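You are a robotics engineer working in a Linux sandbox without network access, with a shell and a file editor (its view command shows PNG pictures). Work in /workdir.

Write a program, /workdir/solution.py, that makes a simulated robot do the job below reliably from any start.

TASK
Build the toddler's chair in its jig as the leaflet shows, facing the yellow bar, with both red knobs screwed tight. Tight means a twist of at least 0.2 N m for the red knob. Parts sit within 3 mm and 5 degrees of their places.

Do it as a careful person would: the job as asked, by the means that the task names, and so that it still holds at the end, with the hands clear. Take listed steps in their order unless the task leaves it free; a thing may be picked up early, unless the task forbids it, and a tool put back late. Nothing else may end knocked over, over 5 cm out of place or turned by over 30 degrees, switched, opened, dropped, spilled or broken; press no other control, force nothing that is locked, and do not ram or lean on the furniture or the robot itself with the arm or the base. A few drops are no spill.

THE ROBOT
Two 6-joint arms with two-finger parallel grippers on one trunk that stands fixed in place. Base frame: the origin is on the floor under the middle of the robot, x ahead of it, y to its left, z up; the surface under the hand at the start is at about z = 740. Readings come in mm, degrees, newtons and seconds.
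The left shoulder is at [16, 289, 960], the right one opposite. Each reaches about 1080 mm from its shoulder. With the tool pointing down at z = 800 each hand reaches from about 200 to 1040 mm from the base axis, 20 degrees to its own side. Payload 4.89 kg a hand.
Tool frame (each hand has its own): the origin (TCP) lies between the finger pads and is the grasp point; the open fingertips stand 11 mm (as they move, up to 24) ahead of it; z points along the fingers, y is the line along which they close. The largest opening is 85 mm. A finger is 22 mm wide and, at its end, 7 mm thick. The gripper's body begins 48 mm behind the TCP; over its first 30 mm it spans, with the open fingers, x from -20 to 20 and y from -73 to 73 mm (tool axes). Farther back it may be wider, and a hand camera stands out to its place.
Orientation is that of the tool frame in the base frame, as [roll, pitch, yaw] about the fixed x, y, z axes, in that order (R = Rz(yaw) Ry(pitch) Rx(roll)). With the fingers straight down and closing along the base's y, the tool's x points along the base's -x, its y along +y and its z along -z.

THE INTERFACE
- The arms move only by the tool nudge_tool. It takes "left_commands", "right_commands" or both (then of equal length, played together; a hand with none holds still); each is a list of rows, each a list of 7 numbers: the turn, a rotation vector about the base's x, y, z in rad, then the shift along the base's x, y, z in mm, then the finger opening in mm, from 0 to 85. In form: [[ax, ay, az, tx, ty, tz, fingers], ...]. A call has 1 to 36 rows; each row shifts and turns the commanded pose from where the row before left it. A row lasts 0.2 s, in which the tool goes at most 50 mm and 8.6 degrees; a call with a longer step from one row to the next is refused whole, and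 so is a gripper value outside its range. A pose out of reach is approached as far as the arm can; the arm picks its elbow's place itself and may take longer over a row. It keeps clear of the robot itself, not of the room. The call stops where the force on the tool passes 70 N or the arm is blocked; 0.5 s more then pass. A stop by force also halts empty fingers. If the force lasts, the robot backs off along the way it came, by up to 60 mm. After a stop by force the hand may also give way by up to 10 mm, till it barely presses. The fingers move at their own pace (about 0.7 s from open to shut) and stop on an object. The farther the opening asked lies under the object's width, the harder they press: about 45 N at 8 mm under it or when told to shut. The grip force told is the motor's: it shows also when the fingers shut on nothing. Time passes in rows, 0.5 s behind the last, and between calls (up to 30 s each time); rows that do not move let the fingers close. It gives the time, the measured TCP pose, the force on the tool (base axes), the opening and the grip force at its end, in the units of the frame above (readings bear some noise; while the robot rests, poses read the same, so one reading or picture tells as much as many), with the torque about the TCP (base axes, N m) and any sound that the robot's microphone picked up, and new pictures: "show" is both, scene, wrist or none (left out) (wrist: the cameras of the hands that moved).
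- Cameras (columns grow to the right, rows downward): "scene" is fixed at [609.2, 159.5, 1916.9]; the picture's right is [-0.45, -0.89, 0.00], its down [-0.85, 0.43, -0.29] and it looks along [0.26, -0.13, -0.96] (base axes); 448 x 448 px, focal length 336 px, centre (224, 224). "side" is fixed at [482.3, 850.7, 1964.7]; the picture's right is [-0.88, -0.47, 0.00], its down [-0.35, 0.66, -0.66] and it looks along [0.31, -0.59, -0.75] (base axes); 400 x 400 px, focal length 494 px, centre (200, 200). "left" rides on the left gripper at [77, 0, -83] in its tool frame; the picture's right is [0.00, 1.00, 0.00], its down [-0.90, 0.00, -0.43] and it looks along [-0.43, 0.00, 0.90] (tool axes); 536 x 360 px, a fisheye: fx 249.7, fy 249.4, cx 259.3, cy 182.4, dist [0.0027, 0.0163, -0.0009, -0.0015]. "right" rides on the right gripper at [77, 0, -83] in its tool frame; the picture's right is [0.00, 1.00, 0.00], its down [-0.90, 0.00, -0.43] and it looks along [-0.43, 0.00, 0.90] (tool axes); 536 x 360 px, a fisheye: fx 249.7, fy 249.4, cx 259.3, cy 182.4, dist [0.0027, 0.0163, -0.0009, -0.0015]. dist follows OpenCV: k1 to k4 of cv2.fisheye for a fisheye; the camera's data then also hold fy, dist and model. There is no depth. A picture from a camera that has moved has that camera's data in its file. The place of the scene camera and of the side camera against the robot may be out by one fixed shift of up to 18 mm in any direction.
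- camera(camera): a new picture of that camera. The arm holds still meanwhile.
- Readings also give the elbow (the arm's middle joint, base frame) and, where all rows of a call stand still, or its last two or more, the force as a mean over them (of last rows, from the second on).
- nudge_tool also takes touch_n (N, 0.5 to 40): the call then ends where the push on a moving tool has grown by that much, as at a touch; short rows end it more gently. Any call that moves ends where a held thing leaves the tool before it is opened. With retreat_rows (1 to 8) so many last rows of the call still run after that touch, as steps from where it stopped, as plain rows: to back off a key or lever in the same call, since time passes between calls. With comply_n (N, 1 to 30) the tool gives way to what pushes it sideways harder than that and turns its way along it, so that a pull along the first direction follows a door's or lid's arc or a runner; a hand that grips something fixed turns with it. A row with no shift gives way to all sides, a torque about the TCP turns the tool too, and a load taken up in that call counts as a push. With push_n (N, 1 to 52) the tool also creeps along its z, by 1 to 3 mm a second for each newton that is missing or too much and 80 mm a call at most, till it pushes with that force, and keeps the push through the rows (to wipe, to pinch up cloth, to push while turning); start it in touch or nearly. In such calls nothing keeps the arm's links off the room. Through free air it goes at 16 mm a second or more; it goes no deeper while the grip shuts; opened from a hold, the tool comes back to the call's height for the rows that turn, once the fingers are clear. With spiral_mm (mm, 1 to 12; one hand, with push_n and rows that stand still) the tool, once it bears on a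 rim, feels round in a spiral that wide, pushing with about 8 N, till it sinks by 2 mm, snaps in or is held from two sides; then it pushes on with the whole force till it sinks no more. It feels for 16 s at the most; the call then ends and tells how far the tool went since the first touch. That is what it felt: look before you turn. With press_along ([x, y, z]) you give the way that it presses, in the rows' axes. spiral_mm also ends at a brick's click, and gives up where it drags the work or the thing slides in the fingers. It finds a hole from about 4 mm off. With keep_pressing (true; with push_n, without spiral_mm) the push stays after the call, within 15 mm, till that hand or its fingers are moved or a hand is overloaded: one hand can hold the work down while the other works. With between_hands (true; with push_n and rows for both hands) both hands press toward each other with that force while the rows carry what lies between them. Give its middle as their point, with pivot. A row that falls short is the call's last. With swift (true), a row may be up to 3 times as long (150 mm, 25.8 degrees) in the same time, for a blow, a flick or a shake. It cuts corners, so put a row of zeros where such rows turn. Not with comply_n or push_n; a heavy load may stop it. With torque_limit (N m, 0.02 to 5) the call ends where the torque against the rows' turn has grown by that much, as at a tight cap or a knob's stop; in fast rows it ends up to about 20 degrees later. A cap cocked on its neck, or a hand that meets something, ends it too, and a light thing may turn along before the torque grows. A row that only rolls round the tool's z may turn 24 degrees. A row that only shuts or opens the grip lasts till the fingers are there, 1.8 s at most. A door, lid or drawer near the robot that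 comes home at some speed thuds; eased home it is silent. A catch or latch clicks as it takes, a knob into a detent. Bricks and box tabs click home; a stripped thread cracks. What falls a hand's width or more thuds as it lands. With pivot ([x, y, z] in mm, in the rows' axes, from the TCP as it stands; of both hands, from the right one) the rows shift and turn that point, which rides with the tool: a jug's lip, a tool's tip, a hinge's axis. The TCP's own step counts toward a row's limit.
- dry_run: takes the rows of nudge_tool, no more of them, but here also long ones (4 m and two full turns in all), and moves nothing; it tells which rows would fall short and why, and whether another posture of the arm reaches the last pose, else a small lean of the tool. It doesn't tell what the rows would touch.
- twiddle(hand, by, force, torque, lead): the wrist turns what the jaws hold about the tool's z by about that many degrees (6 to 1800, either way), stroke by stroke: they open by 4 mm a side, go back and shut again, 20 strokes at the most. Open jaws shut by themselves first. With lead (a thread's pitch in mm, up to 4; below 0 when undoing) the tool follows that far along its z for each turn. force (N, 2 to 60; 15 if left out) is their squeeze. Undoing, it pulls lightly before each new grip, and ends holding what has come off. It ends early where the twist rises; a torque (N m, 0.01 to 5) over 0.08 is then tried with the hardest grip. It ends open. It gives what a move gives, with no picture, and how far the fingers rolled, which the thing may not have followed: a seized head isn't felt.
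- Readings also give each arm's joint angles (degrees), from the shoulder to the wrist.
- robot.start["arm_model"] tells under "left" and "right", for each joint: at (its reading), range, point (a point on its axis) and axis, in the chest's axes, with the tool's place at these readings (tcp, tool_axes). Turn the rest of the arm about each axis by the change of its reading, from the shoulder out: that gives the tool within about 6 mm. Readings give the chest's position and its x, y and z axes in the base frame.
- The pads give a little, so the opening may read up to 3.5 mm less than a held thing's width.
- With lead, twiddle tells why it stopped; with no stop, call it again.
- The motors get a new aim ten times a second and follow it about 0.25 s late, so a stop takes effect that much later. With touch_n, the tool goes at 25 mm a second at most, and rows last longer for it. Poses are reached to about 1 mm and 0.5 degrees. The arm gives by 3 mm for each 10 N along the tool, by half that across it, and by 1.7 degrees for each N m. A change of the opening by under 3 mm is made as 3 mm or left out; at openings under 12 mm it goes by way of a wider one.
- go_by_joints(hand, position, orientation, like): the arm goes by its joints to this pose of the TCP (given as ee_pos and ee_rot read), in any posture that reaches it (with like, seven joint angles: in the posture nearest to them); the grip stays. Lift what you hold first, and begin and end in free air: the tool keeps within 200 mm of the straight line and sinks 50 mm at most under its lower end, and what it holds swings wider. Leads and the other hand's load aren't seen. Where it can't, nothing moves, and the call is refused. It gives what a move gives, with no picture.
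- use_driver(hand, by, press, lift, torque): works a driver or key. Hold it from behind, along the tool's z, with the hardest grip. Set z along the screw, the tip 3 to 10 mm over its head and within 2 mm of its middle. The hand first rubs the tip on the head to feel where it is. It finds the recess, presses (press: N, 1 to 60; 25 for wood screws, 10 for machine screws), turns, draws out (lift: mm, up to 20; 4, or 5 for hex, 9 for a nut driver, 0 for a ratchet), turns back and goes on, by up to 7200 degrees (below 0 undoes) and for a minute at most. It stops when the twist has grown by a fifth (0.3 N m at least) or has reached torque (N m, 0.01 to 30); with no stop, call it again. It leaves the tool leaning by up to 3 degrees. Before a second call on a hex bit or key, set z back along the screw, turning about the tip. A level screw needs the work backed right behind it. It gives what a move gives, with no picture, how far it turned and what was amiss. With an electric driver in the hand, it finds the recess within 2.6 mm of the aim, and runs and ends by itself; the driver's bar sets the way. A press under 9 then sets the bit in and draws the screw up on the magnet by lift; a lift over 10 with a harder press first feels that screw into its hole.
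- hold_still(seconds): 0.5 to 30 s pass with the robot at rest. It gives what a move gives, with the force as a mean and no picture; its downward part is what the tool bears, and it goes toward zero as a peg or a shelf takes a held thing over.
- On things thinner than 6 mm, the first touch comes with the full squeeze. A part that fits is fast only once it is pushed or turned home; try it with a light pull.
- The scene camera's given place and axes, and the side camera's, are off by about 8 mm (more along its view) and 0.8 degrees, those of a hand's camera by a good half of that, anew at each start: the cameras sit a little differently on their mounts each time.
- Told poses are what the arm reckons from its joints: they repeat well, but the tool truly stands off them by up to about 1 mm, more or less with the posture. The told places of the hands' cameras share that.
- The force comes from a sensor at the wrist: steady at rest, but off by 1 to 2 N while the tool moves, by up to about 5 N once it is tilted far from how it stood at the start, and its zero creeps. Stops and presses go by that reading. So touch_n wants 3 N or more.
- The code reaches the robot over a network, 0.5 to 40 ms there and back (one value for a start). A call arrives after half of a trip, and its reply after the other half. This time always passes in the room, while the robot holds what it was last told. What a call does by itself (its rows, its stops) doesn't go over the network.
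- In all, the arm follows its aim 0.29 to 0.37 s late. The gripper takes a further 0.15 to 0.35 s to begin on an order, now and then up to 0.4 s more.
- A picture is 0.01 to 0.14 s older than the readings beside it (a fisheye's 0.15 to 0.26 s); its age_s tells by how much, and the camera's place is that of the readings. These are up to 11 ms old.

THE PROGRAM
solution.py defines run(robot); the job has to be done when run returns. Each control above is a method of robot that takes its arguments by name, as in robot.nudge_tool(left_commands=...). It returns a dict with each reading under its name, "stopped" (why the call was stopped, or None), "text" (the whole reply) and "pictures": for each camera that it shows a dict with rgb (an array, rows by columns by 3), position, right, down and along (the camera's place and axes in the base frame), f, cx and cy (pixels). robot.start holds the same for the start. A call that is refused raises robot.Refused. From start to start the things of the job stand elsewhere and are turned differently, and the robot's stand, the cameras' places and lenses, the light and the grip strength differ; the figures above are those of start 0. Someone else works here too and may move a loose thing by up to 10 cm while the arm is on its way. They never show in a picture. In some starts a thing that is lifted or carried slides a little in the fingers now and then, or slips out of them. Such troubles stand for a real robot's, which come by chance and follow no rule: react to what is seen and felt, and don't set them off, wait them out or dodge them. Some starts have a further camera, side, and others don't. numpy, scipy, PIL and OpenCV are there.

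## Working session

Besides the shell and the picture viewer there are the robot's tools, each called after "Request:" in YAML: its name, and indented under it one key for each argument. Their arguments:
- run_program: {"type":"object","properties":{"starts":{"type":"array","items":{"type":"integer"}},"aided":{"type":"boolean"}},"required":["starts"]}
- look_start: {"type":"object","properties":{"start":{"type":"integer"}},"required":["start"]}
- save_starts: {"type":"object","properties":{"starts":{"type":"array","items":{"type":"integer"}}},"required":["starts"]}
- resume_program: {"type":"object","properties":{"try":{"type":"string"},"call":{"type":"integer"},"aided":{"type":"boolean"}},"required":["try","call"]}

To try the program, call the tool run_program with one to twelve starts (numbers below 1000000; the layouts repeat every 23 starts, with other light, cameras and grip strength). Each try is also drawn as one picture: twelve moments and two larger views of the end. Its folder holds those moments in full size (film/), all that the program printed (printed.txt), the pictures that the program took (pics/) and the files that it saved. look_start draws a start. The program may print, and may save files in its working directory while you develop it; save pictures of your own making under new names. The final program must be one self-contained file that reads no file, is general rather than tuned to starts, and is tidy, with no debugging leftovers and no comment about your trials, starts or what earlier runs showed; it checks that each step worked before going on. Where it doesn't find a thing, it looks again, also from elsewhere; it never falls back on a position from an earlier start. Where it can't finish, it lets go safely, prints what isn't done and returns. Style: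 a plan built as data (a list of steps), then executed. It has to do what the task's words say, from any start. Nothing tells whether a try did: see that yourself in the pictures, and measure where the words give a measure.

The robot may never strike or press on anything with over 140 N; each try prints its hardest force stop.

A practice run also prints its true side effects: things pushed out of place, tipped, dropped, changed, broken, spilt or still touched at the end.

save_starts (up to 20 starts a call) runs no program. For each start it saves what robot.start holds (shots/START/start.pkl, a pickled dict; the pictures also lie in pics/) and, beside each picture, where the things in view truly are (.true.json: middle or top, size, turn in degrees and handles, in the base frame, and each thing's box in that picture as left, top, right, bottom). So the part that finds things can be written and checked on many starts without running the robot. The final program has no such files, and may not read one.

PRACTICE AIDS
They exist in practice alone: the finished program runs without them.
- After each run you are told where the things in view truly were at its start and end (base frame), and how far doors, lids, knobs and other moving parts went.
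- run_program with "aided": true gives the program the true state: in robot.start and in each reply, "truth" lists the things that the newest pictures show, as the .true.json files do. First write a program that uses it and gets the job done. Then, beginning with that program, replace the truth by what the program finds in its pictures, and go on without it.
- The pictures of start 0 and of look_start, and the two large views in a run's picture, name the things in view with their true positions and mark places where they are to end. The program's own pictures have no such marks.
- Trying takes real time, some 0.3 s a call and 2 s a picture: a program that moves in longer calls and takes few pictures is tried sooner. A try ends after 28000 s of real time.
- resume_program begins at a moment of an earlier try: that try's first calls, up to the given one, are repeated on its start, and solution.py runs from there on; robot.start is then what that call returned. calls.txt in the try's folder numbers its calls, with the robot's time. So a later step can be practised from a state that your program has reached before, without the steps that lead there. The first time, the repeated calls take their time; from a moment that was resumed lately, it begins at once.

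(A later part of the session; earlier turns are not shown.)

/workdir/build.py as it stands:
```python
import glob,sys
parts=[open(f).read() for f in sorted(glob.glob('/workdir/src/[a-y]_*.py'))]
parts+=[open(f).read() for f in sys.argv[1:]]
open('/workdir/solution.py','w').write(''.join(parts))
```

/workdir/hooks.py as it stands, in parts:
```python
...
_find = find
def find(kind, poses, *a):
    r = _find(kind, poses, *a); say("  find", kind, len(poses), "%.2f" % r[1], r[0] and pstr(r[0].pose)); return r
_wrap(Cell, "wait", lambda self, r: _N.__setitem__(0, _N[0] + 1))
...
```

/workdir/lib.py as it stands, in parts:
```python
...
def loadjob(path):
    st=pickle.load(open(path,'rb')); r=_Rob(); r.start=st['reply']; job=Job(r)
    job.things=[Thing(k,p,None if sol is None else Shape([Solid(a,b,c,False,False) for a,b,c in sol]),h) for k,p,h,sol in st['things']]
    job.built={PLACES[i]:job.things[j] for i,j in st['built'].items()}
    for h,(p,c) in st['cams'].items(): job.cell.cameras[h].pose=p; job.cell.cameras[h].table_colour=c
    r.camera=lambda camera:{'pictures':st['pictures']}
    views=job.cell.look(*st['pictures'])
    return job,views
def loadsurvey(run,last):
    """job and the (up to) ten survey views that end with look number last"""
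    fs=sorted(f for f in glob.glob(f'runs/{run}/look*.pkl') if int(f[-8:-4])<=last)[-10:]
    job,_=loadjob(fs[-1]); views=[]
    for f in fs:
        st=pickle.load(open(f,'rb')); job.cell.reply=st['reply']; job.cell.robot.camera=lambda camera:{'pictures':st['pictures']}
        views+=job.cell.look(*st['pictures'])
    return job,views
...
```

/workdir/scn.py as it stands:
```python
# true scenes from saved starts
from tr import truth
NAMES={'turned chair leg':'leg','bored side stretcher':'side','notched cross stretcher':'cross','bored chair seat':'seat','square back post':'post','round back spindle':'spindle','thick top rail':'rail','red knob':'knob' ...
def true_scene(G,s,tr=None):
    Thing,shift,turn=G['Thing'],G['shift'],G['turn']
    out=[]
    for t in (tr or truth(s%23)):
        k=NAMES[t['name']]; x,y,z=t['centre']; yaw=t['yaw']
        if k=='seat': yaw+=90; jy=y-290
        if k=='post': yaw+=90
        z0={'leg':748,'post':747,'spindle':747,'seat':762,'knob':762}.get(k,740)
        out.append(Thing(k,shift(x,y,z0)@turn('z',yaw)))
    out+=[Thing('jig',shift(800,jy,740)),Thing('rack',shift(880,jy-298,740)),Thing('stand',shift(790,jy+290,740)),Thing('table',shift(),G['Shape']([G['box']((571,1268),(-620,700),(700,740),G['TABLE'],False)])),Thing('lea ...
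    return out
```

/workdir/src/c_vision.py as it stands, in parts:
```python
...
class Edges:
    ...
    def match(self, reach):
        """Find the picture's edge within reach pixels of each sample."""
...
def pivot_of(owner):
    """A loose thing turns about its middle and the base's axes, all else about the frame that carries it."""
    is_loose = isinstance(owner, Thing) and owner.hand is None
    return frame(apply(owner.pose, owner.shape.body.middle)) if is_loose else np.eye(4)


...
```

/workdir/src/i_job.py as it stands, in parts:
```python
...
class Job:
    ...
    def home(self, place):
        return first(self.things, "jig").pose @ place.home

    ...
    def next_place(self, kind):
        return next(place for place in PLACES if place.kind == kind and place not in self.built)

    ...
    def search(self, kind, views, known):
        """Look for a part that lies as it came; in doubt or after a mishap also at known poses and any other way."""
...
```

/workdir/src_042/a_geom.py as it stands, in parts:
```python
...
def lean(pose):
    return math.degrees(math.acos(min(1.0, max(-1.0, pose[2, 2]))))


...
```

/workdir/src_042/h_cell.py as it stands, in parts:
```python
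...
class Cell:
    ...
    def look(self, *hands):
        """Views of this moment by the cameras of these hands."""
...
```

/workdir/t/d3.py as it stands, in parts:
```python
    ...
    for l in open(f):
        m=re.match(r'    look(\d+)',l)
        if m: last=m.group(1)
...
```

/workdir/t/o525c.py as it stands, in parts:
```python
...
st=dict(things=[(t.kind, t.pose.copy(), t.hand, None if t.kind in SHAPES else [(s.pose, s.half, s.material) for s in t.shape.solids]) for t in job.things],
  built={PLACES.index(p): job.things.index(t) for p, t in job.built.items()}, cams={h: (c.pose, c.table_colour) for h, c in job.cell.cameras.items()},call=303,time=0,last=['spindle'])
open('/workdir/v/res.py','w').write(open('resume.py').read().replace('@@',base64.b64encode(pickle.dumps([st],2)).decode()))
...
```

```bash
cd /workdir && grep -n hold_still runs/043_start525/calls.txt; wc -l runs/043_start525/calls.txt; ls runs/043_start525/pics | grep png | sed -n 100,200p | tr '\n' ' '; ls runs/043_start525; grep -n "def wait" -A8 src/h_cell.py
```

```text
1:1 3.5 s hold_still
260:260 633.1 s hold_still
355:355 846.0 s hold_still
403:403 963.2 s hold_still
448:448 1068.5 s hold_still
478:478 1168.2 s hold_still
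531:531 1296.0 s hold_still
561:561 1393.8 s hold_still
562:562 1397.3 s hold_still
562 runs/043_start525/calls.txt
343_right.png 345_right.png 347_right.png 349_right.png 353_right.png 356_right.png 365_left.png 366_right.png 370_left.png 371_right.png 374_left.png 375_right.png 379_right.png 381_right.png 390_left.png 391_right.png 395_left.png 396_right.png 400_left.png 401_right.png 407_left.png 409_left.png 411_left.png 413_left.png 415_left.png 418_right.png 420_right.png 423_right.png 425_right.png 427_right.png 430_left.png 432_left.png 434_left.png 436_left.png 438_left.png 441_right.png 444_right.png 446_right.png 448_right.png 450_right.png 454_left.png 456_left.png 458_left.png 460_left.png 462_left.png 466_right.png 468_right.png 470_right.png 472_right.png 474_right.png 477_left.png 479_left.png 481_left.png 483_left.png 485_left.png 488_right.png 491_right.png 493_right.png 495_right.png 497_right.png 501_left.png 503_left.png 505_left.png 507_left.png 509_left.png 512_right.png 514_right.png 517_right.png 519_right.png 521_right.png 524_left.png 526_left.png 528_left.png 533_left.png 535_left.png 537_left.png 539_left.png 541_left.png 544_right.png 546_right.png 548_right.png 550_right.png 552_right.png 555_left.png 557_left.png 560_left.png 563_left.png 565_left.png 567_left.png 570_left.png 572_left.png 575_right.png 577_right.png 579_right.png 581_right.png 583_right.png 587_left.png 590_left.png 592_left.png 594_left.png 596_left.png calls.txt
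film
film.png
pics
printed.txt
solution.py
81:    def wait(self):
82-        """Let all that is falling or rolling come to rest."""
83-        self.reply, self.heard_a_fall = self.robot.hold_still(seconds=3), False
84-
85-    def grip(self, hand, opening):
86-        if opening != self.openings[hand]:
87-            self.openings[hand] = opening
88-            self.play(hand, [self.aims[hand]])
89-
```

```bash
cd /workdir && sed -i 's/^def find(kind, poses, \*a):/def find(kind, poses, *a, **k):/; s/r = _find(kind, poses, \*a); say/r = _find(kind, poses, *a, **k); say/' hooks.py && sed -i 's/call=303/call=259/' t/o525c.py && sed -i '/^V=views_of/,$d' t/o525c.py && ./py t/o525c.py >/dev/null && python build.py && python lint.py 120 | grep -v "unused local"; cp solution.py solution_044.txt; python build.py hooks.py v/res.py && tail -12 solution.py | cut -c1-160; sed -n 1,40p src/h_cell.py
```

```text
# ---- resume from a logged state ----
_STATES = pickle.loads(__import__("base64").b64decode("gAJdcQB9cQEoWAYAAAB0aGluZ3NxAl1xAygoWAUAAAB0YWJsZXEEY251bXB5Ll9jb3JlLm11bHRpYXJyYXkKX3JlY29uc3RydWN0CnEFY
def _restore(self, r, robot):
    st = min(_STATES, key=lambda st: abs(st["time"] - robot.start["time"]))
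    self.things = [Thing(k, p, None if sol is None else Shape([Solid(a, b, c, False, False) for a, b, c in sol]), h) for k, p, h, sol in st["things"]]
    self.built = {PLACES[i]: self.things[j] for i, j in st["built"].items()}
    for h, (p, c) in st["cams"].items(): self.cell.cameras[h].pose = p; self.cell.cameras[h].table_colour = c
    self.surveys = 1; _N[0] = st["call"]
    if st["last"]: PLAN[:] = PLAN[:1 + max(k for k, s in enumerate(PLAN) if s.name == "fit a " + st["last"][0])]
_wrap(Job, "__init__", _restore)


# ---------------------------------------------------------------------------
# The robot: readings, moves and pictures
# ---------------------------------------------------------------------------

class Mishap(Exception):
    """Something did not go as planned."""


class Cell:
    def __init__(self, robot):
        self.robot, self.reply = robot, robot.start
        self.aims = {hand: self.tool(hand) for hand in HANDS}
        self.openings = {hand: min(85.0, self.gap(hand)) for hand in HANDS}
        self.cameras, self.last_views, self.heard_a_fall = {hand: Camera() for hand in HANDS}, {}, False

    def listen(self, reply):
        self.heard_a_fall |= "thud" in str(reply.get("heard"))
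        return reply

    def tool(self, hand):
        axes = Rotation.from_euler("xyz", self.reply[hand + "_ee_rot"], degrees=True).as_matrix()
        return frame(self.reply[hand + "_ee_pos"], axes)

    def gap(self, hand):
        return max(0.0, self.reply[hand + "_finger_gap"])

    def twist_about(self, hand, point, readings=1):
        """The torque on the tool about the upright axis through a point, as the mean of so many readings."""
        replies = [self.reply, *(self.robot.hold_still(seconds=0.5) for _ in range(readings - 1))]
        force, torque = (np.mean([reply[hand + name] for reply in replies], 0)
                         for name in ("_contact_force", "_ft_torque"))
        return torque[2] + np.cross(self.tool(hand)[:3, 3] - point, force)[2] / 1000

    def play(self, hand, poses, **options):
        """Send the tool through the poses, one a row; returns why it stopped early, if it did."""
        for start in range(0, len(poses), 36):
            chunk = poses[start:start + 36]
            rows = [[*rotation_between(a, b).tolist(), *(b - a)[:3, 3].tolist(), float(self.openings[hand])]
```

Request:
resume_program:
  try: "043_start525"
  call: 259
  aided: true

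```text
start 525: the program ran to its end; ended at 1057 s after 168 calls; force stops 0; side effects: none; picture: runs/044_start525/film.png
truly, at the start (base frame, mm): turned chair leg middle [844.0, -18.0, 823.0], turned -90.0 degrees; turned chair leg middle [844.0, -84.0, 823.0], turned -90.0 degrees; turned chair leg middle [844.0, -150.0, 823.0], turned -90.0 degrees; turned chair leg middle [844.0, -216.0, 823.0], turned -90.0 degrees; bored side stretcher middle [776.0, -378.0, 748.0], turned -2.0 degrees; bored side stretcher middle [667.0, -92.0, 748.0], turned -66.0 degrees; notched cross stretcher middle [952.0, 447.0, 748.0], turned 84.0 degrees; bored chair seat middle [790.0, 440.0, 770.0], turned -90.0 degrees; square back post middle [916.0, -18.0, 852.0], turned -90.0 degrees; square back post middle [916.0, -84.0, 852.0], turned -90.0 degrees; round back spindle middle [916.0, -155.0, 837.0], turned -90.0 degrees; round back spindle middle [916.0, -217.0, 837.0], turned -90.0 degrees; round back spindle middle [916.0, -279.0, 837.0], turned -90.0 degrees; thick top rail middle [1073.0, 147.0, 757.0], turned -69.0 degrees; red knob middle [866.0, -278.0, 774.0], turned -83.0 degrees; red knob middle [800.0, -282.0, 774.0], turned -101.0 degrees
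truly, at the end (base frame, mm): turned chair leg middle [870.0, 235.0, 821.0], turned -90.0 degrees; turned chair leg middle [870.0, 65.0, 821.0], turned -90.0 degrees; turned chair leg middle [730.0, 235.0, 821.0], turned -89.0 degrees; turned chair leg middle [730.0, 65.0, 821.0], turned -91.0 degrees; bored side stretcher middle [800.0, 65.0, 804.0], turned 0.0 degrees; bored side stretcher middle [800.0, 235.0, 804.0], turned 0.0 degrees; notched cross stretcher middle [800.0, 150.0, 804.0], turned 90.0 degrees; bored chair seat middle [810.0, 150.0, 888.0], turned -90.0 degrees; square back post middle [916.0, -18.0, 852.0], turned -90.0 degrees; square back post middle [916.0, -84.0, 852.0], turned -90.0 degrees; round back spindle middle [900.0, 150.0, 971.0], turned -75.0 degrees; round back spindle middle [901.0, 198.0, 971.0], turned -92.0 degrees; round back spindle middle [901.0, 102.0, 971.0], turned 132.0 degrees; thick top rail middle [626.0, 168.0, 757.0], turned -90.0 degrees; red knob middle [866.0, -278.0, 774.0], turned -83.0 degrees; red knob middle [800.0, -282.0, 774.0], turned -101.0 degrees
fit a spindle: the part slipped out of the fingers
The chair is built.
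```

```bash
cd /workdir && grep -v "^    " runs/044_start525/log.txt | cut -c1-200 | head -120
```

```text
STEP clear the hands call 259 real 361 cpu 1 cams ['[ 1.8 -2.1 -2.1] rpy[-0.5  0.2  0. ]', '[-5.2 -0.6 -0.5] rpy[ 0.3 -0.1  0.1]']
STEP look over the table call 262 real 366 cpu 1 cams ['[ 1.8 -2.1 -2.1] rpy[-0.5  0.2  0. ]', '[-5.2 -0.6 -0.5] rpy[ 0.3 -0.1  0.1]']
  confirm leaflet True 0.92/1026 [1058.6  532.1  740. ] rpy[ 0.   0.  -2.7]
  confirm post True 0.91/562 [915.4 -18.3 747. ] rpy[0. 0. 0.]
  confirm post True 0.93/504 [915.6 -84.2 747. ] rpy[ 0.   0.  -4.4]
  confirm spindle True 0.97/646 [ 915.6 -155.4  747. ] rpy[ 0.  0. -0.]
  confirm spindle True 0.96/610 [ 915.3 -217.1  747. ] rpy[ 0.  0. -0.]
  confirm rail True 0.94/591 [624.6 168.4 740. ] rpy[ 0.   0.  89.9]
  confirm knob True 0.97/350 [ 866.  -278.1  762. ] rpy[0. 0. 0.]
  confirm knob True 0.95/325 [ 799.5 -282.6  762. ] rpy[ 0.  0. -0.]
  confirm seat True 0.91/1925 [809.  150.1 880. ] rpy[ 0.  0. -0.]
  find spindle 4 0.00 None
  find spindle 19 0.65 [728.4  71.8 894.8] rpy[ 85.8  -0.7 122.3]
  search spindle [728.4  71.8 894.8] rpy[ 85.8  -0.7 122.3] true [803.0, 122.0, 905.0] tilt 89 err [ 1. -2. -4.] lean 85
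  find spindle 2 0.58 [881.  166.9 908.2] rpy[-93.8   0.7 122. ]
  INSPECTED spindle True [881.  166.9 908.2] rpy[ 93.8   0.  -57.9] true [803.0, 122.0, 905.0] tilt 89 err [ 2. -3. -3.] lean 93
STEP clear the jig call 292 real 425 cpu 19 cams ['[ 1.8 -2.1 -2.1] rpy[-0.5  0.2  0. ]', '[-5.2 -0.6 -0.5] rpy[ 0.3 -0.1  0.1]']
STEP lay out the bars call 292 real 425 cpu 19 cams ['[ 1.8 -2.1 -2.1] rpy[-0.5  0.2  0. ]', '[-5.2 -0.6 -0.5] rpy[ 0.3 -0.1  0.1]']
STEP fit a spindle call 292 real 426 cpu 20 cams ['[ 1.8 -2.1 -2.1] rpy[-0.5  0.2  0. ]', '[-5.2 -0.6 -0.5] rpy[ 0.3 -0.1  0.1]']
  take spindle right plain score 4.6 [881.  166.9 908.2] rpy[ 93.8   0.  -57.9]  way [-0.47 -0.3   0.83] goal [730.9 -33.  748.8] rpy[ 90.   0. -30.]
  sight spindle 0.51 [-2.9 -0.3  0. ] true [803.0, 122.0, 905.0] tilt 89 err [-0. -4. -3.] lean 93
  sight spindle 0.59 [0.9 0.9 0. ] true [803.0, 122.0, 905.0] tilt 89 err [ 1. -4. -3.] lean 93
  sight spindle 0.97 [-0.5  2.   0. ] true [686.0, -110.0, 749.0] tilt 89 err [-0.  1. -0.] lean 90
  take spindle left plain score 4.3 [730.4 -30.9 748.8] rpy[ 90.    0.  -29.8]  way [-0.32 -0.56  0.77] goal [900.  198.1 881. ] rpy[-0.  0. 15.]
  sight spindle 0.95 [ 0.3 -1.2  0. ] true [686.0, -110.0, 749.0] tilt 89 err [ 0. -0. -0.] lean 90
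  sight spindle 0.94 [-0.3 -0.6  0. ] true [686.0, -110.0, 749.0] tilt 89 err [-0. -1. -0.] lean 90
MISHAP the part slipped out of the fingers
STEP clear the hands call 318 real 484 cpu 35 cams ['[ 1.8 -2.1 -2.1] rpy[-0.5  0.2  0. ]', '[-5.2 -0.6 -0.5] rpy[ 0.3 -0.1  0.1]']
STEP look over the table call 321 real 490 cpu 35 cams ['[ 1.8 -2.1 -2.1] rpy[-0.5  0.2  0. ]', '[-5.2 -0.6 -0.5] rpy[ 0.3 -0.1  0.1]']
  confirm leaflet True 0.95/946 [1059.7  532.8  740. ] rpy[ 0.   0.  -2.9]
  confirm post True 0.92/631 [915.7 -18.3 747. ] rpy[0.  0.  0.1]
  confirm post True 0.95/595 [915.3 -84.1 747. ] rpy[ 0.  0. -4.]
  confirm spindle True 0.96/666 [ 915.4 -155.4  747. ] rpy[ 0.  0. -0.]
  confirm spindle True 0.98/721 [ 915.5 -217.4  747. ] rpy[ 0.  0. -0.]
  confirm rail True 0.95/583 [625.  168.6 740. ] rpy[ 0.   0.  89.9]
  confirm knob True 0.98/410 [ 866.  -278.3  762. ] rpy[0. 0. 0.]
  confirm knob True 0.94/312 [ 799.4 -282.7  762. ] rpy[ 0.  0. -0.]
  confirm seat True 0.91/1983 [809.  150.1 880. ] rpy[ 0.  0. -0.]
  find spindle 4 0.00 None
  find spindle 21 0.94 [734.8 -30.  750.4] rpy[-89.5  54.3 150.1]
  search spindle [734.8 -30.  750.4] rpy[-89.5  54.3 150.1] true [690.0, -108.0, 749.0] tilt 90 err [-1.  0.  2.] lean 89
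  find spindle 2 0.75 [735.2 -30.7 750. ] rpy[-89.1  62.2 150.3]
  INSPECTED spindle True [735.2 -30.7 750. ] rpy[ 89.6   0.  -30.4] true [690.0, -108.0, 749.0] tilt 90 err [-0. -0.  2.] lean 89
STEP clear the jig call 350 real 552 cpu 54 cams ['[ 1.8 -2.1 -2.1] rpy[-0.5  0.2  0. ]', '[-5.2 -0.6 -0.5] rpy[ 0.3 -0.1  0.1]']
STEP lay out the bars call 350 real 552 cpu 54 cams ['[ 1.8 -2.1 -2.1] rpy[-0.5  0.2  0. ]', '[-5.2 -0.6 -0.5] rpy[ 0.3 -0.1  0.1]']
STEP fit a spindle call 350 real 553 cpu 55 cams ['[ 1.8 -2.1 -2.1] rpy[-0.5  0.2  0. ]', '[-5.2 -0.6 -0.5] rpy[ 0.3 -0.1  0.1]']
  take spindle right plain score 6.4 [ 915.5 -217.4  747. ] rpy[ 0.  0. -0.]  way [-0.75 -0.43  0.5 ] goal [900.  198.1 881. ] rpy[ 0.  0. -0.]
  sight spindle 0.93 [1.3 1.3 0. ] true [916.0, -217.0, 837.0] tilt 0 err [ 1.  1. -0.] lean 0
  sight spindle 0.90 [-0.1  0.1  0. ] true [916.0, -217.0, 837.0] tilt 0 err [ 1.  1. -0.] lean 0
  watching
  gauge spindle 0.90 vs home [-2.  -1.6 28.5] rpy[ 0.  -0.2 -0. ] hold [97.7  0.1 60. ] rpy[ 139.3  -48.5 -131. ]
  gauge spindle 0.91 vs home [ 1.   0.4 29. ] rpy[ 0.  -0.2 -0. ] hold [97.9  0.1 60.3] rpy[ 139.3  -48.5 -131. ]
  gauge spindle 0.92 vs home [ 0.5  0.3 -0.2] rpy[ 0.2 -0.4  0. ] hold [98.2  0.6 60.9] rpy[ 139.6  -48.3 -131.3]
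  insert True
  is_at True 0.98/358 [ 0.1  0.4 -0.2] rpy[ 0.2 -0.1 -0. ]
STEP fit a spindle call 376 real 602 cpu 63 cams ['[ 1.8 -2.  -1.6] rpy[-0.5  0.2  0.1]', '[-5.2 -1.3 -0.5] rpy[ 0.2 -0.1  0. ]']
  take spindle right plain score 6.7 [ 915.4 -155.4  747. ] rpy[ 0.  0. -0.]  way [-0.66 -0.38  0.64] goal [900.  150.1 881. ] rpy[ 0.  0. 15.]
  sight spindle 0.94 [0.3 0.7 0. ] true [916.0, -155.0, 837.0] tilt 0 err [-0.  0. -0.] lean 0
  sight spindle 0.96 [-0.5 -0.4  0. ] true [916.0, -155.0, 837.0] tilt 0 err [-1. -0. -0.] lean 0
  watching
  gauge spindle 0.88 vs home [-0.   1.  28.3] rpy[ 0.2 -0.3 15. ] hold [85.4  0.5 78.5] rpy[ 149.4  -41.4 -138.2]
  gauge spindle 0.89 vs home [ 0.2  0.2 -0.2] rpy[ 0.  -0.3 14.9] hold [85.6  0.4 78.8] rpy[ 149.4  -41.4 -138.2]
  insert True
  is_at True 0.94/352 [ 0.   0.3 -0.1] rpy[ 0.  -0.2 -0. ]
STEP fit a spindle call 400 real 646 cpu 69 cams ['[ 1.9 -2.2 -1.5] rpy[-0.5  0.2  0.1]', '[-5.1 -1.6 -0.5] rpy[ 0.2 -0.1  0. ]']
  take spindle right plain score 4.0 [735.2 -30.7 750. ] rpy[ 89.6   0.  -30.4]  way [-0.32 -0.55  0.77] goal [900.  102.1 881. ] rpy[  0.   0. 120.]
  sight spindle 0.95 [-0.3 -0.3  0. ] true [690.0, -108.0, 749.0] tilt 90 err [-1. -1.  2.] lean 89
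  sight spindle 0.95 [0.8 0.5 0. ] true [690.0, -108.0, 749.0] tilt 90 err [ 0. -0.  2.] lean 89
  watching
  gauge spindle 0.92 vs home [ 0.6  1.6 27.8] rpy[ -0.1  -0.3 120.3] hold [102.5   0.  112.9] rpy[-130.    0.   90.]
  gauge spindle 0.94 vs home [ 0.3 -0.3 -0.2] rpy[  0.    0.2 120.3] hold [102.8   0.5 112.8] rpy[-129.8    0.    90. ]
  insert True
  is_at True 0.95/336 [-0.3 -0.2  0. ] rpy[-0.1 -0.1  0. ]
```

View /workdir/runs/044_start525/film.png

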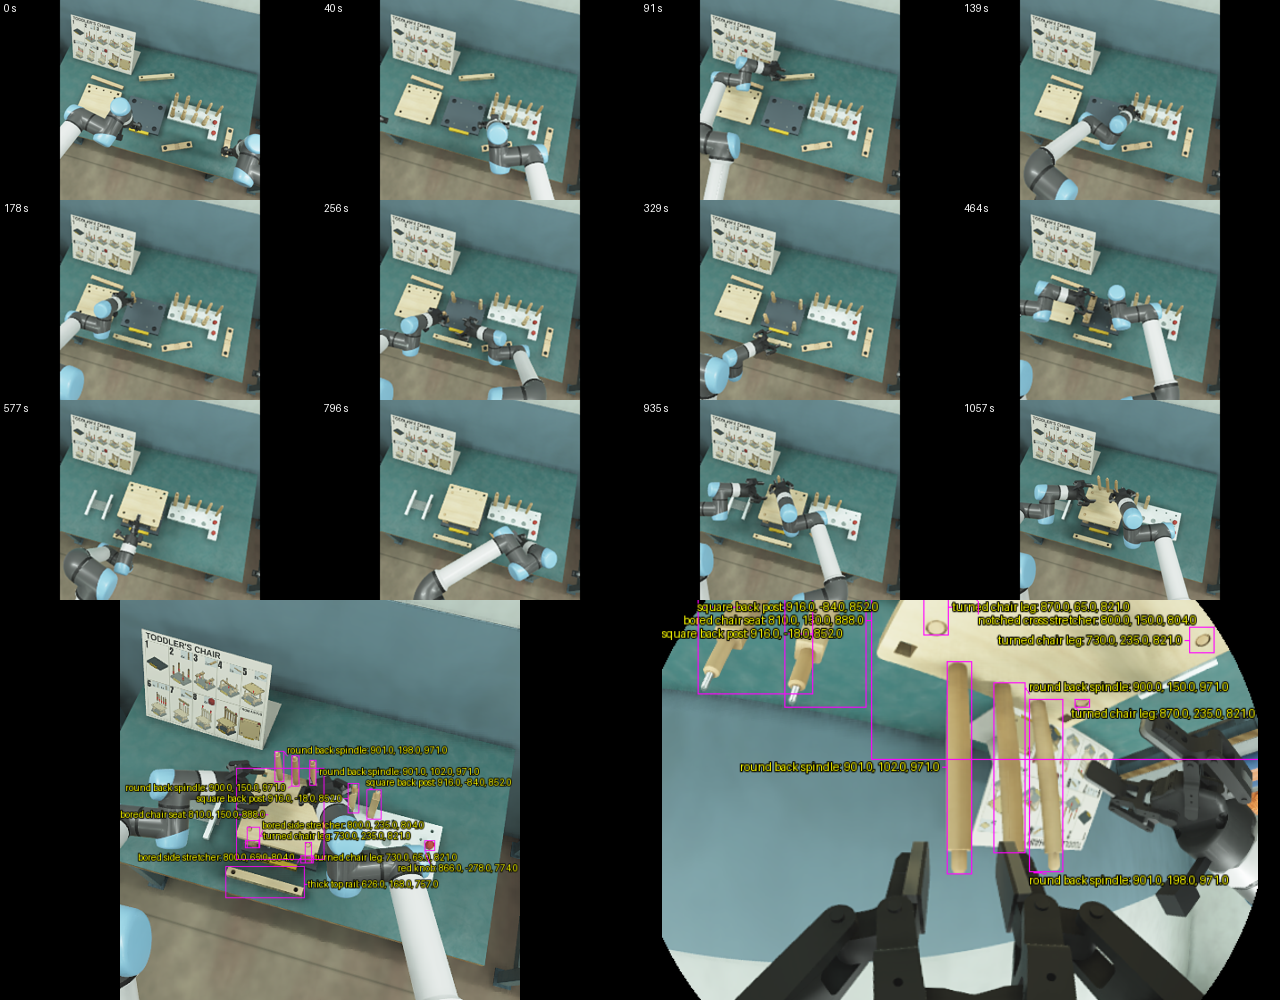

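```bash
cd /workdir && cp solution_042.txt solution.py; sed -n 40,70p lib.py; grep -c "search" runs/041_start*/log.txt runs/04[0]_start*/log.txt runs/03[89]_start*/log.txt 2>/dev/null | head -50; grep -n "search\|STEP look\|INSPECTED" runs/041_start*/log.txt | grep -v "call [0-9] " | cut -c1-190 | awk -F: '$2>200' | head -70
```

```text
    r.camera=lambda camera:{'pictures':st['pictures']}
    views=job.cell.look(*st['pictures'])
    return job,views
def loadsurvey(run,last):
    """job and the (up to) ten survey views that end with look number last"""
    fs=sorted(f for f in glob.glob(f'runs/{run}/look*.pkl') if int(f[-8:-4])<=last)[-10:]
    job,_=loadjob(fs[-1]); views=[]
    for f in fs:
        st=pickle.load(open(f,'rb')); job.cell.reply=st['reply']; job.cell.robot.camera=lambda camera:{'pictures':st['pictures']}
        views+=job.cell.look(*st['pictures'])
    return job,views
def crop_about(view,thing,r=90):
    c=view.project(apply(view.pose_of(thing),thing.shape.body.middle)); c=np.clip(c,(r,r),(536-r,360-r)); return [int(c[0]-r),int(c[1]-r),int(c[0]+r),int(c[1]+r)]
def show(views,thing,things,cols=5):
    E=edges_of(views,[thing],things if thing in things else things+[thing])
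    for e in E: e.match(2.5)
    tile([overlay(v,E,1.7,crop_about(v,thing)) for v in views],cols)
runs/041_start404/log.txt:8
runs/041_start405/log.txt:6
runs/041_start406/log.txt:7
runs/041_start407/log.txt:6
runs/041_start408/log.txt:6
runs/041_start409/log.txt:7
runs/041_start410/log.txt:6
runs/041_start411/log.txt:6
runs/041_start412/log.txt:6
runs/041_start413/log.txt:7
runs/041_start414/log.txt:6
runs/041_start415/log.txt:6
runs/040_start222/log.txt:0
runs/039_start216/log.txt:0
runs/041_start404/log.txt:515:STEP look over the table call 399 real 911 cpu 128 cams ['[-4.9 -2.4 -1.9] rpy[ 0.4  0.1 -0.1]', '[-0.6  0.3  6.9] rpy[-0.5  0.3 -0.2]']
runs/041_start404/log.txt:549:  search rail [988. 221. 740.] rpy[  0.    0.  121.2] true [989.0, 221.0, 757.0] tilt 0 err [-1. -0.  0.] lean 0
runs/041_start404/log.txt:558:  INSPECTED rail True [988.6 220.9 740.3] rpy[  0.1   0.  121.2] true [989.0, 221.0, 757.0] tilt 0 err [-0. -0.  0.] lean 0
runs/041_start404/log.txt:578:STEP look over the table call 441 real 1005 cpu 156 cams ['[-4.9 -2.4 -1.9] rpy[ 0.4  0.1 -0.1]', '[-0.6  0.3  6.9] rpy[-0.5  0.3 -0.2]']
runs/041_start404/log.txt:611:  search rail [987.8 220.4 740. ] rpy[  0.    0.  121.1] true [989.0, 220.0, 757.0] tilt 0 err [-1.  0.  0.] lean 0
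runs/041_start404/log.txt:621:  INSPECTED rail True [988.8 220.4 740.1] rpy[ -0.   -0.  121.1] true [989.0, 220.0, 757.0] tilt 0 err [-0.  0.  0.] lean 0
runs/041_start406/log.txt:290:STEP look over the table call 215 real 613 cpu 89 cams ['[-1.2 -3.8  1.8] rpy[-0.1 -0.3  0.3]', '[ 0.3 -1.8 -4.8] rpy[-0.4  0.1 -0.3]']
runs/041_start406/log.txt:326:  search seat [733.  294.6 762. ] rpy[0.  0.  3.2] true [734.0, 293.0, 770.0] tilt 0 err [-1.  2.  0.] lean 0
runs/041_start406/log.txt:335:  INSPECTED seat True [733.8 294.2 762.4] rpy[ 0.1 -0.1  3.3] true [734.0, 293.0, 770.0] tilt 0 err [-0.  1.  0.] lean 0
runs/041_start406/log.txt:965:STEP look over the table call 938 real 1975 cpu 160 cams ['[-1.4 -3.8  2.1] rpy[-0.2 -0.2  0.3]', '[ 1.3 -1.6 -5.1] rpy[-0.2  0.  -0.2]']
runs/041_start409/log.txt:217:STEP look over the table call 153 real 448 cpu 69 cams ['[ 3.  -0.4  2.4] rpy[0.2 0.2 0.4]', '[3.3 4.2 4.3] rpy[0.  0.2 0.6]']
runs/041_start409/log.txt:259:  search side [ 655.3 -254.   740. ] rpy[ 0.   0.  93.6] true [656.0, -255.0, 748.0] tilt 0 err [-1.  1.  0.] lean 0
runs/041_start409/log.txt:269:  INSPECTED side True [ 655.9 -254.4  740.4] rpy[-0.2  0.  93.6] true [656.0, -255.0, 748.0] tilt 0 err [-0.  1.  0.] lean 0
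runs/041_start413/log.txt:236:STEP look over the table call 168 real 493 cpu 76 cams ['[-0.8  4.8  1.9] rpy[-0.   0.6  0.3]', '[-4.4 -2.9 -3.6] rpy[ 0.3 -0.   0.4]']
runs/041_start413/log.txt:278:  search side [ 657.5 -165.9  740. ] rpy[  0.   0. 136.] true [658.0, -167.0, 748.0] tilt 0 err [-0.  1.  0.] lean 0
runs/041_start413/log.txt:288:  INSPECTED side True [ 657.6 -165.9  740. ] rpy[ -0.3  -0.  136.2] true [658.0, -167.0, 748.0] tilt 0 err [-0.  1. -0.] lean 0
```

```bash
cd /workdir && cat > t/reg.py <<'E'
from lib import *
import re,sys
cases=[]
for log in sorted(glob.glob('runs/0[234][0-9]_start*/log.txt'),reverse=True):
    run=log.split('/')[1]
    if run<'030' or run>='044' or not glob.glob(f'runs/{run}/look*.pkl'): continue
    L=open(log).read().split('\n'); looks=[]; seen=set()
    for i,l in enumerate(L):
        m=re.match(r'    look(\d+)',l)
        if m: looks.append(int(m[1]))
        m=re.match(r'  search (\w+) \[(.*?)\] rpy.* true \[(.*?)\] tilt (\d+)',l)
        if m and len(looks)>25:
            nxt=next((int(x[8:12]) for x in L[i:] if x.startswith('    look')),None)
            true=np.array(eval(m[3]))
            key=(m[1],tuple(true//20))
            if nxt and key not in seen: seen.add(key); cases.append((run,m[1],looks[-1],nxt,np.array(m[2].split(),float),true,int(m[4])))
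cases.sort(key=lambda c:-(c[6]>5)-(c[1] in('leg','spindle','post','knob'))-(c[5][2]>790))
print(len(cases)); t0=time.time()
for run,kind,last,nxt,pos,true,tilt in cases[int(sys.argv[1])::2]:
    if time.time()-t0>270: break
    try:
        job,V=loadsurvey(run,last); j2,_=loadjob(f'runs/{run}/look{nxt:04d}.pkl'); job.things,job.built,job.surveys=j2.things,j2.built,2
        part=min((t for t in job.things if t.kind==kind),key=lambda t:np.linalg.norm(t.pose[:3,3]-pos)); old=pivot_of(part)[:3,3]-true
        job.things.remove(part); job.built={p:t for p,t in job.built.items() if t is not part}
        r=job.search(kind,V,[job.home(job.next_place(kind))])
        print(run,kind,last,true,tilt,'old',old.round(),'new',r and (pivot_of(r)[:3,3]-true).round(),r and round(lean(r.pose)),flush=True)
    except Exception as e: print(run,kind,'EXC',repr(e))
E
./py t/reg.py 0 > /tmp/a.txt 2>&1 & ./py t/reg.py 1 > /tmp/b.txt 2>&1; wait; cat /tmp/a.txt /tmp/b.txt
```

```text
45
030_start48 leg 102 [830. -46. 822.] 23 old [-0. -1. -1.] new [-0. -1. -1.] 23
031_start79 rail 318 [772.  37. 829.] 180 old [ 0.  0. -1.] new [ 0.  0. -1.] 179
031_start66 leg 141 [ 716. -127.  768.] 79 old [ 1. -1.  0.] new [ 1. -1.  0.] 79
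031_start62 spindle 307 [981.  12. 749.] 91 old [1. 0. 2.] new [1. 1. 2.] 90
031_start61 spindle 576 [ 778. -268.  777.] 83 old [-0. -1. -0.] new [-1. -1. -0.] 82
031_start59 knob 897 [869. -80. 770.] 107 old [ 2. -2. -2.] new [ 2. -2. -2.] 96
031_start57 leg 298 [669. -63. 775.] 98 old [94. -7.  7.] new [94. -8.  7.] 90
034_start57 cross 292 [633. 157. 748.] 180 old [-0.  0.  0.] new [-0.  0.  0.] 0
031_start79 cross 318 [668.  -5. 752.] 90 old [-0.  1.  1.] new [-0.  1.  1.] 88
031_start63 side 207 [ 798. -125.  766.] 11 old [ 0. -1.  0.] new [ 0. -1.  0.] 11
031_start59 cross 275 [987. 456. 752.] 90 old [-0. -1.  2.] new [-0. -1.  2.] 86
031_start57 cross 258 [756. -66. 779.] 90 old [-121.   19.  -10.] new [-121.   19.  -10.] 9
041_start409 side 174 [ 656. -255.  748.] 0 old [-1.  1.  0.] new [-1.  1.  0.] 0
45
037_start219 post 464 [ 748. -181.  760.] 84 old [0. 1. 1.] new [0. 1. 1.] 84
031_start67 spindle 495 [ 866. -161.  771.] 91 old [ 1. -0. -0.] new [ 1. -0. -0.] 89
031_start64 cross 286 [792. 186. 810.] 27 old [-0. -1.  1.] new [-0. -1.  1.] 31
031_start61 spindle 508 [ 789. -255.  777.] 83 old [-2. -1.  0.] new [-1. -1.  0.] 97
031_start59 spindle 733 [ 874. -210.  772.] 91 old [-0. -1. -1.] new [-0. -1. -1.] 88
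031_start57 leg 258 [730. -85. 862.] 3 old [ 33.  13. -81.] new [ 32.  14. -80.] 90
031_start57 leg 462 [870. -85. 821.] 0 old [-78.   3. -41.] new [-108.   14.  -39.] 90
031_start79 cross 273 [730.   0. 896.] 0 old [-0.  0. -1.] new [-0.  0. -1.] 1
031_start79 cross 578 [ 590. -147.  752.] 90 old [1. 0. 2.] new [1. 0. 2.] 96
031_start63 seat 310 [657. 393. 762.] 9 old [ 1. -1.  4.] new [ 1. -1.  4.] 9
031_start59 cross 371 [ 652. -171.  752.] 90 old [-1. -1.  1.] new [-1. -1.  1.] 94
041_start413 side 189 [ 658. -167.  748.] 0 old [-0.  1.  0.] new [-0.  1.  0.] 0
041_start406 seat 236 [734. 293. 770.] 0 old [-1.  2.  0.] new [-1.  2.  0.] 0
037_start222 seat 230 [734. 268. 770.] 0 old [-1. -2.  0.] new [-1. -2.  0.] 0
```

```bash
cd /workdir && python build.py && cmp solution.py solution_044.txt && rm -rf src_044 && cp -r src src_044 && python lint.py 120 | grep -v "unused local"; diff solution_042.txt solution.py | wc -l; grep -n "pickle\|open(" solution.py
```

```text
55
```

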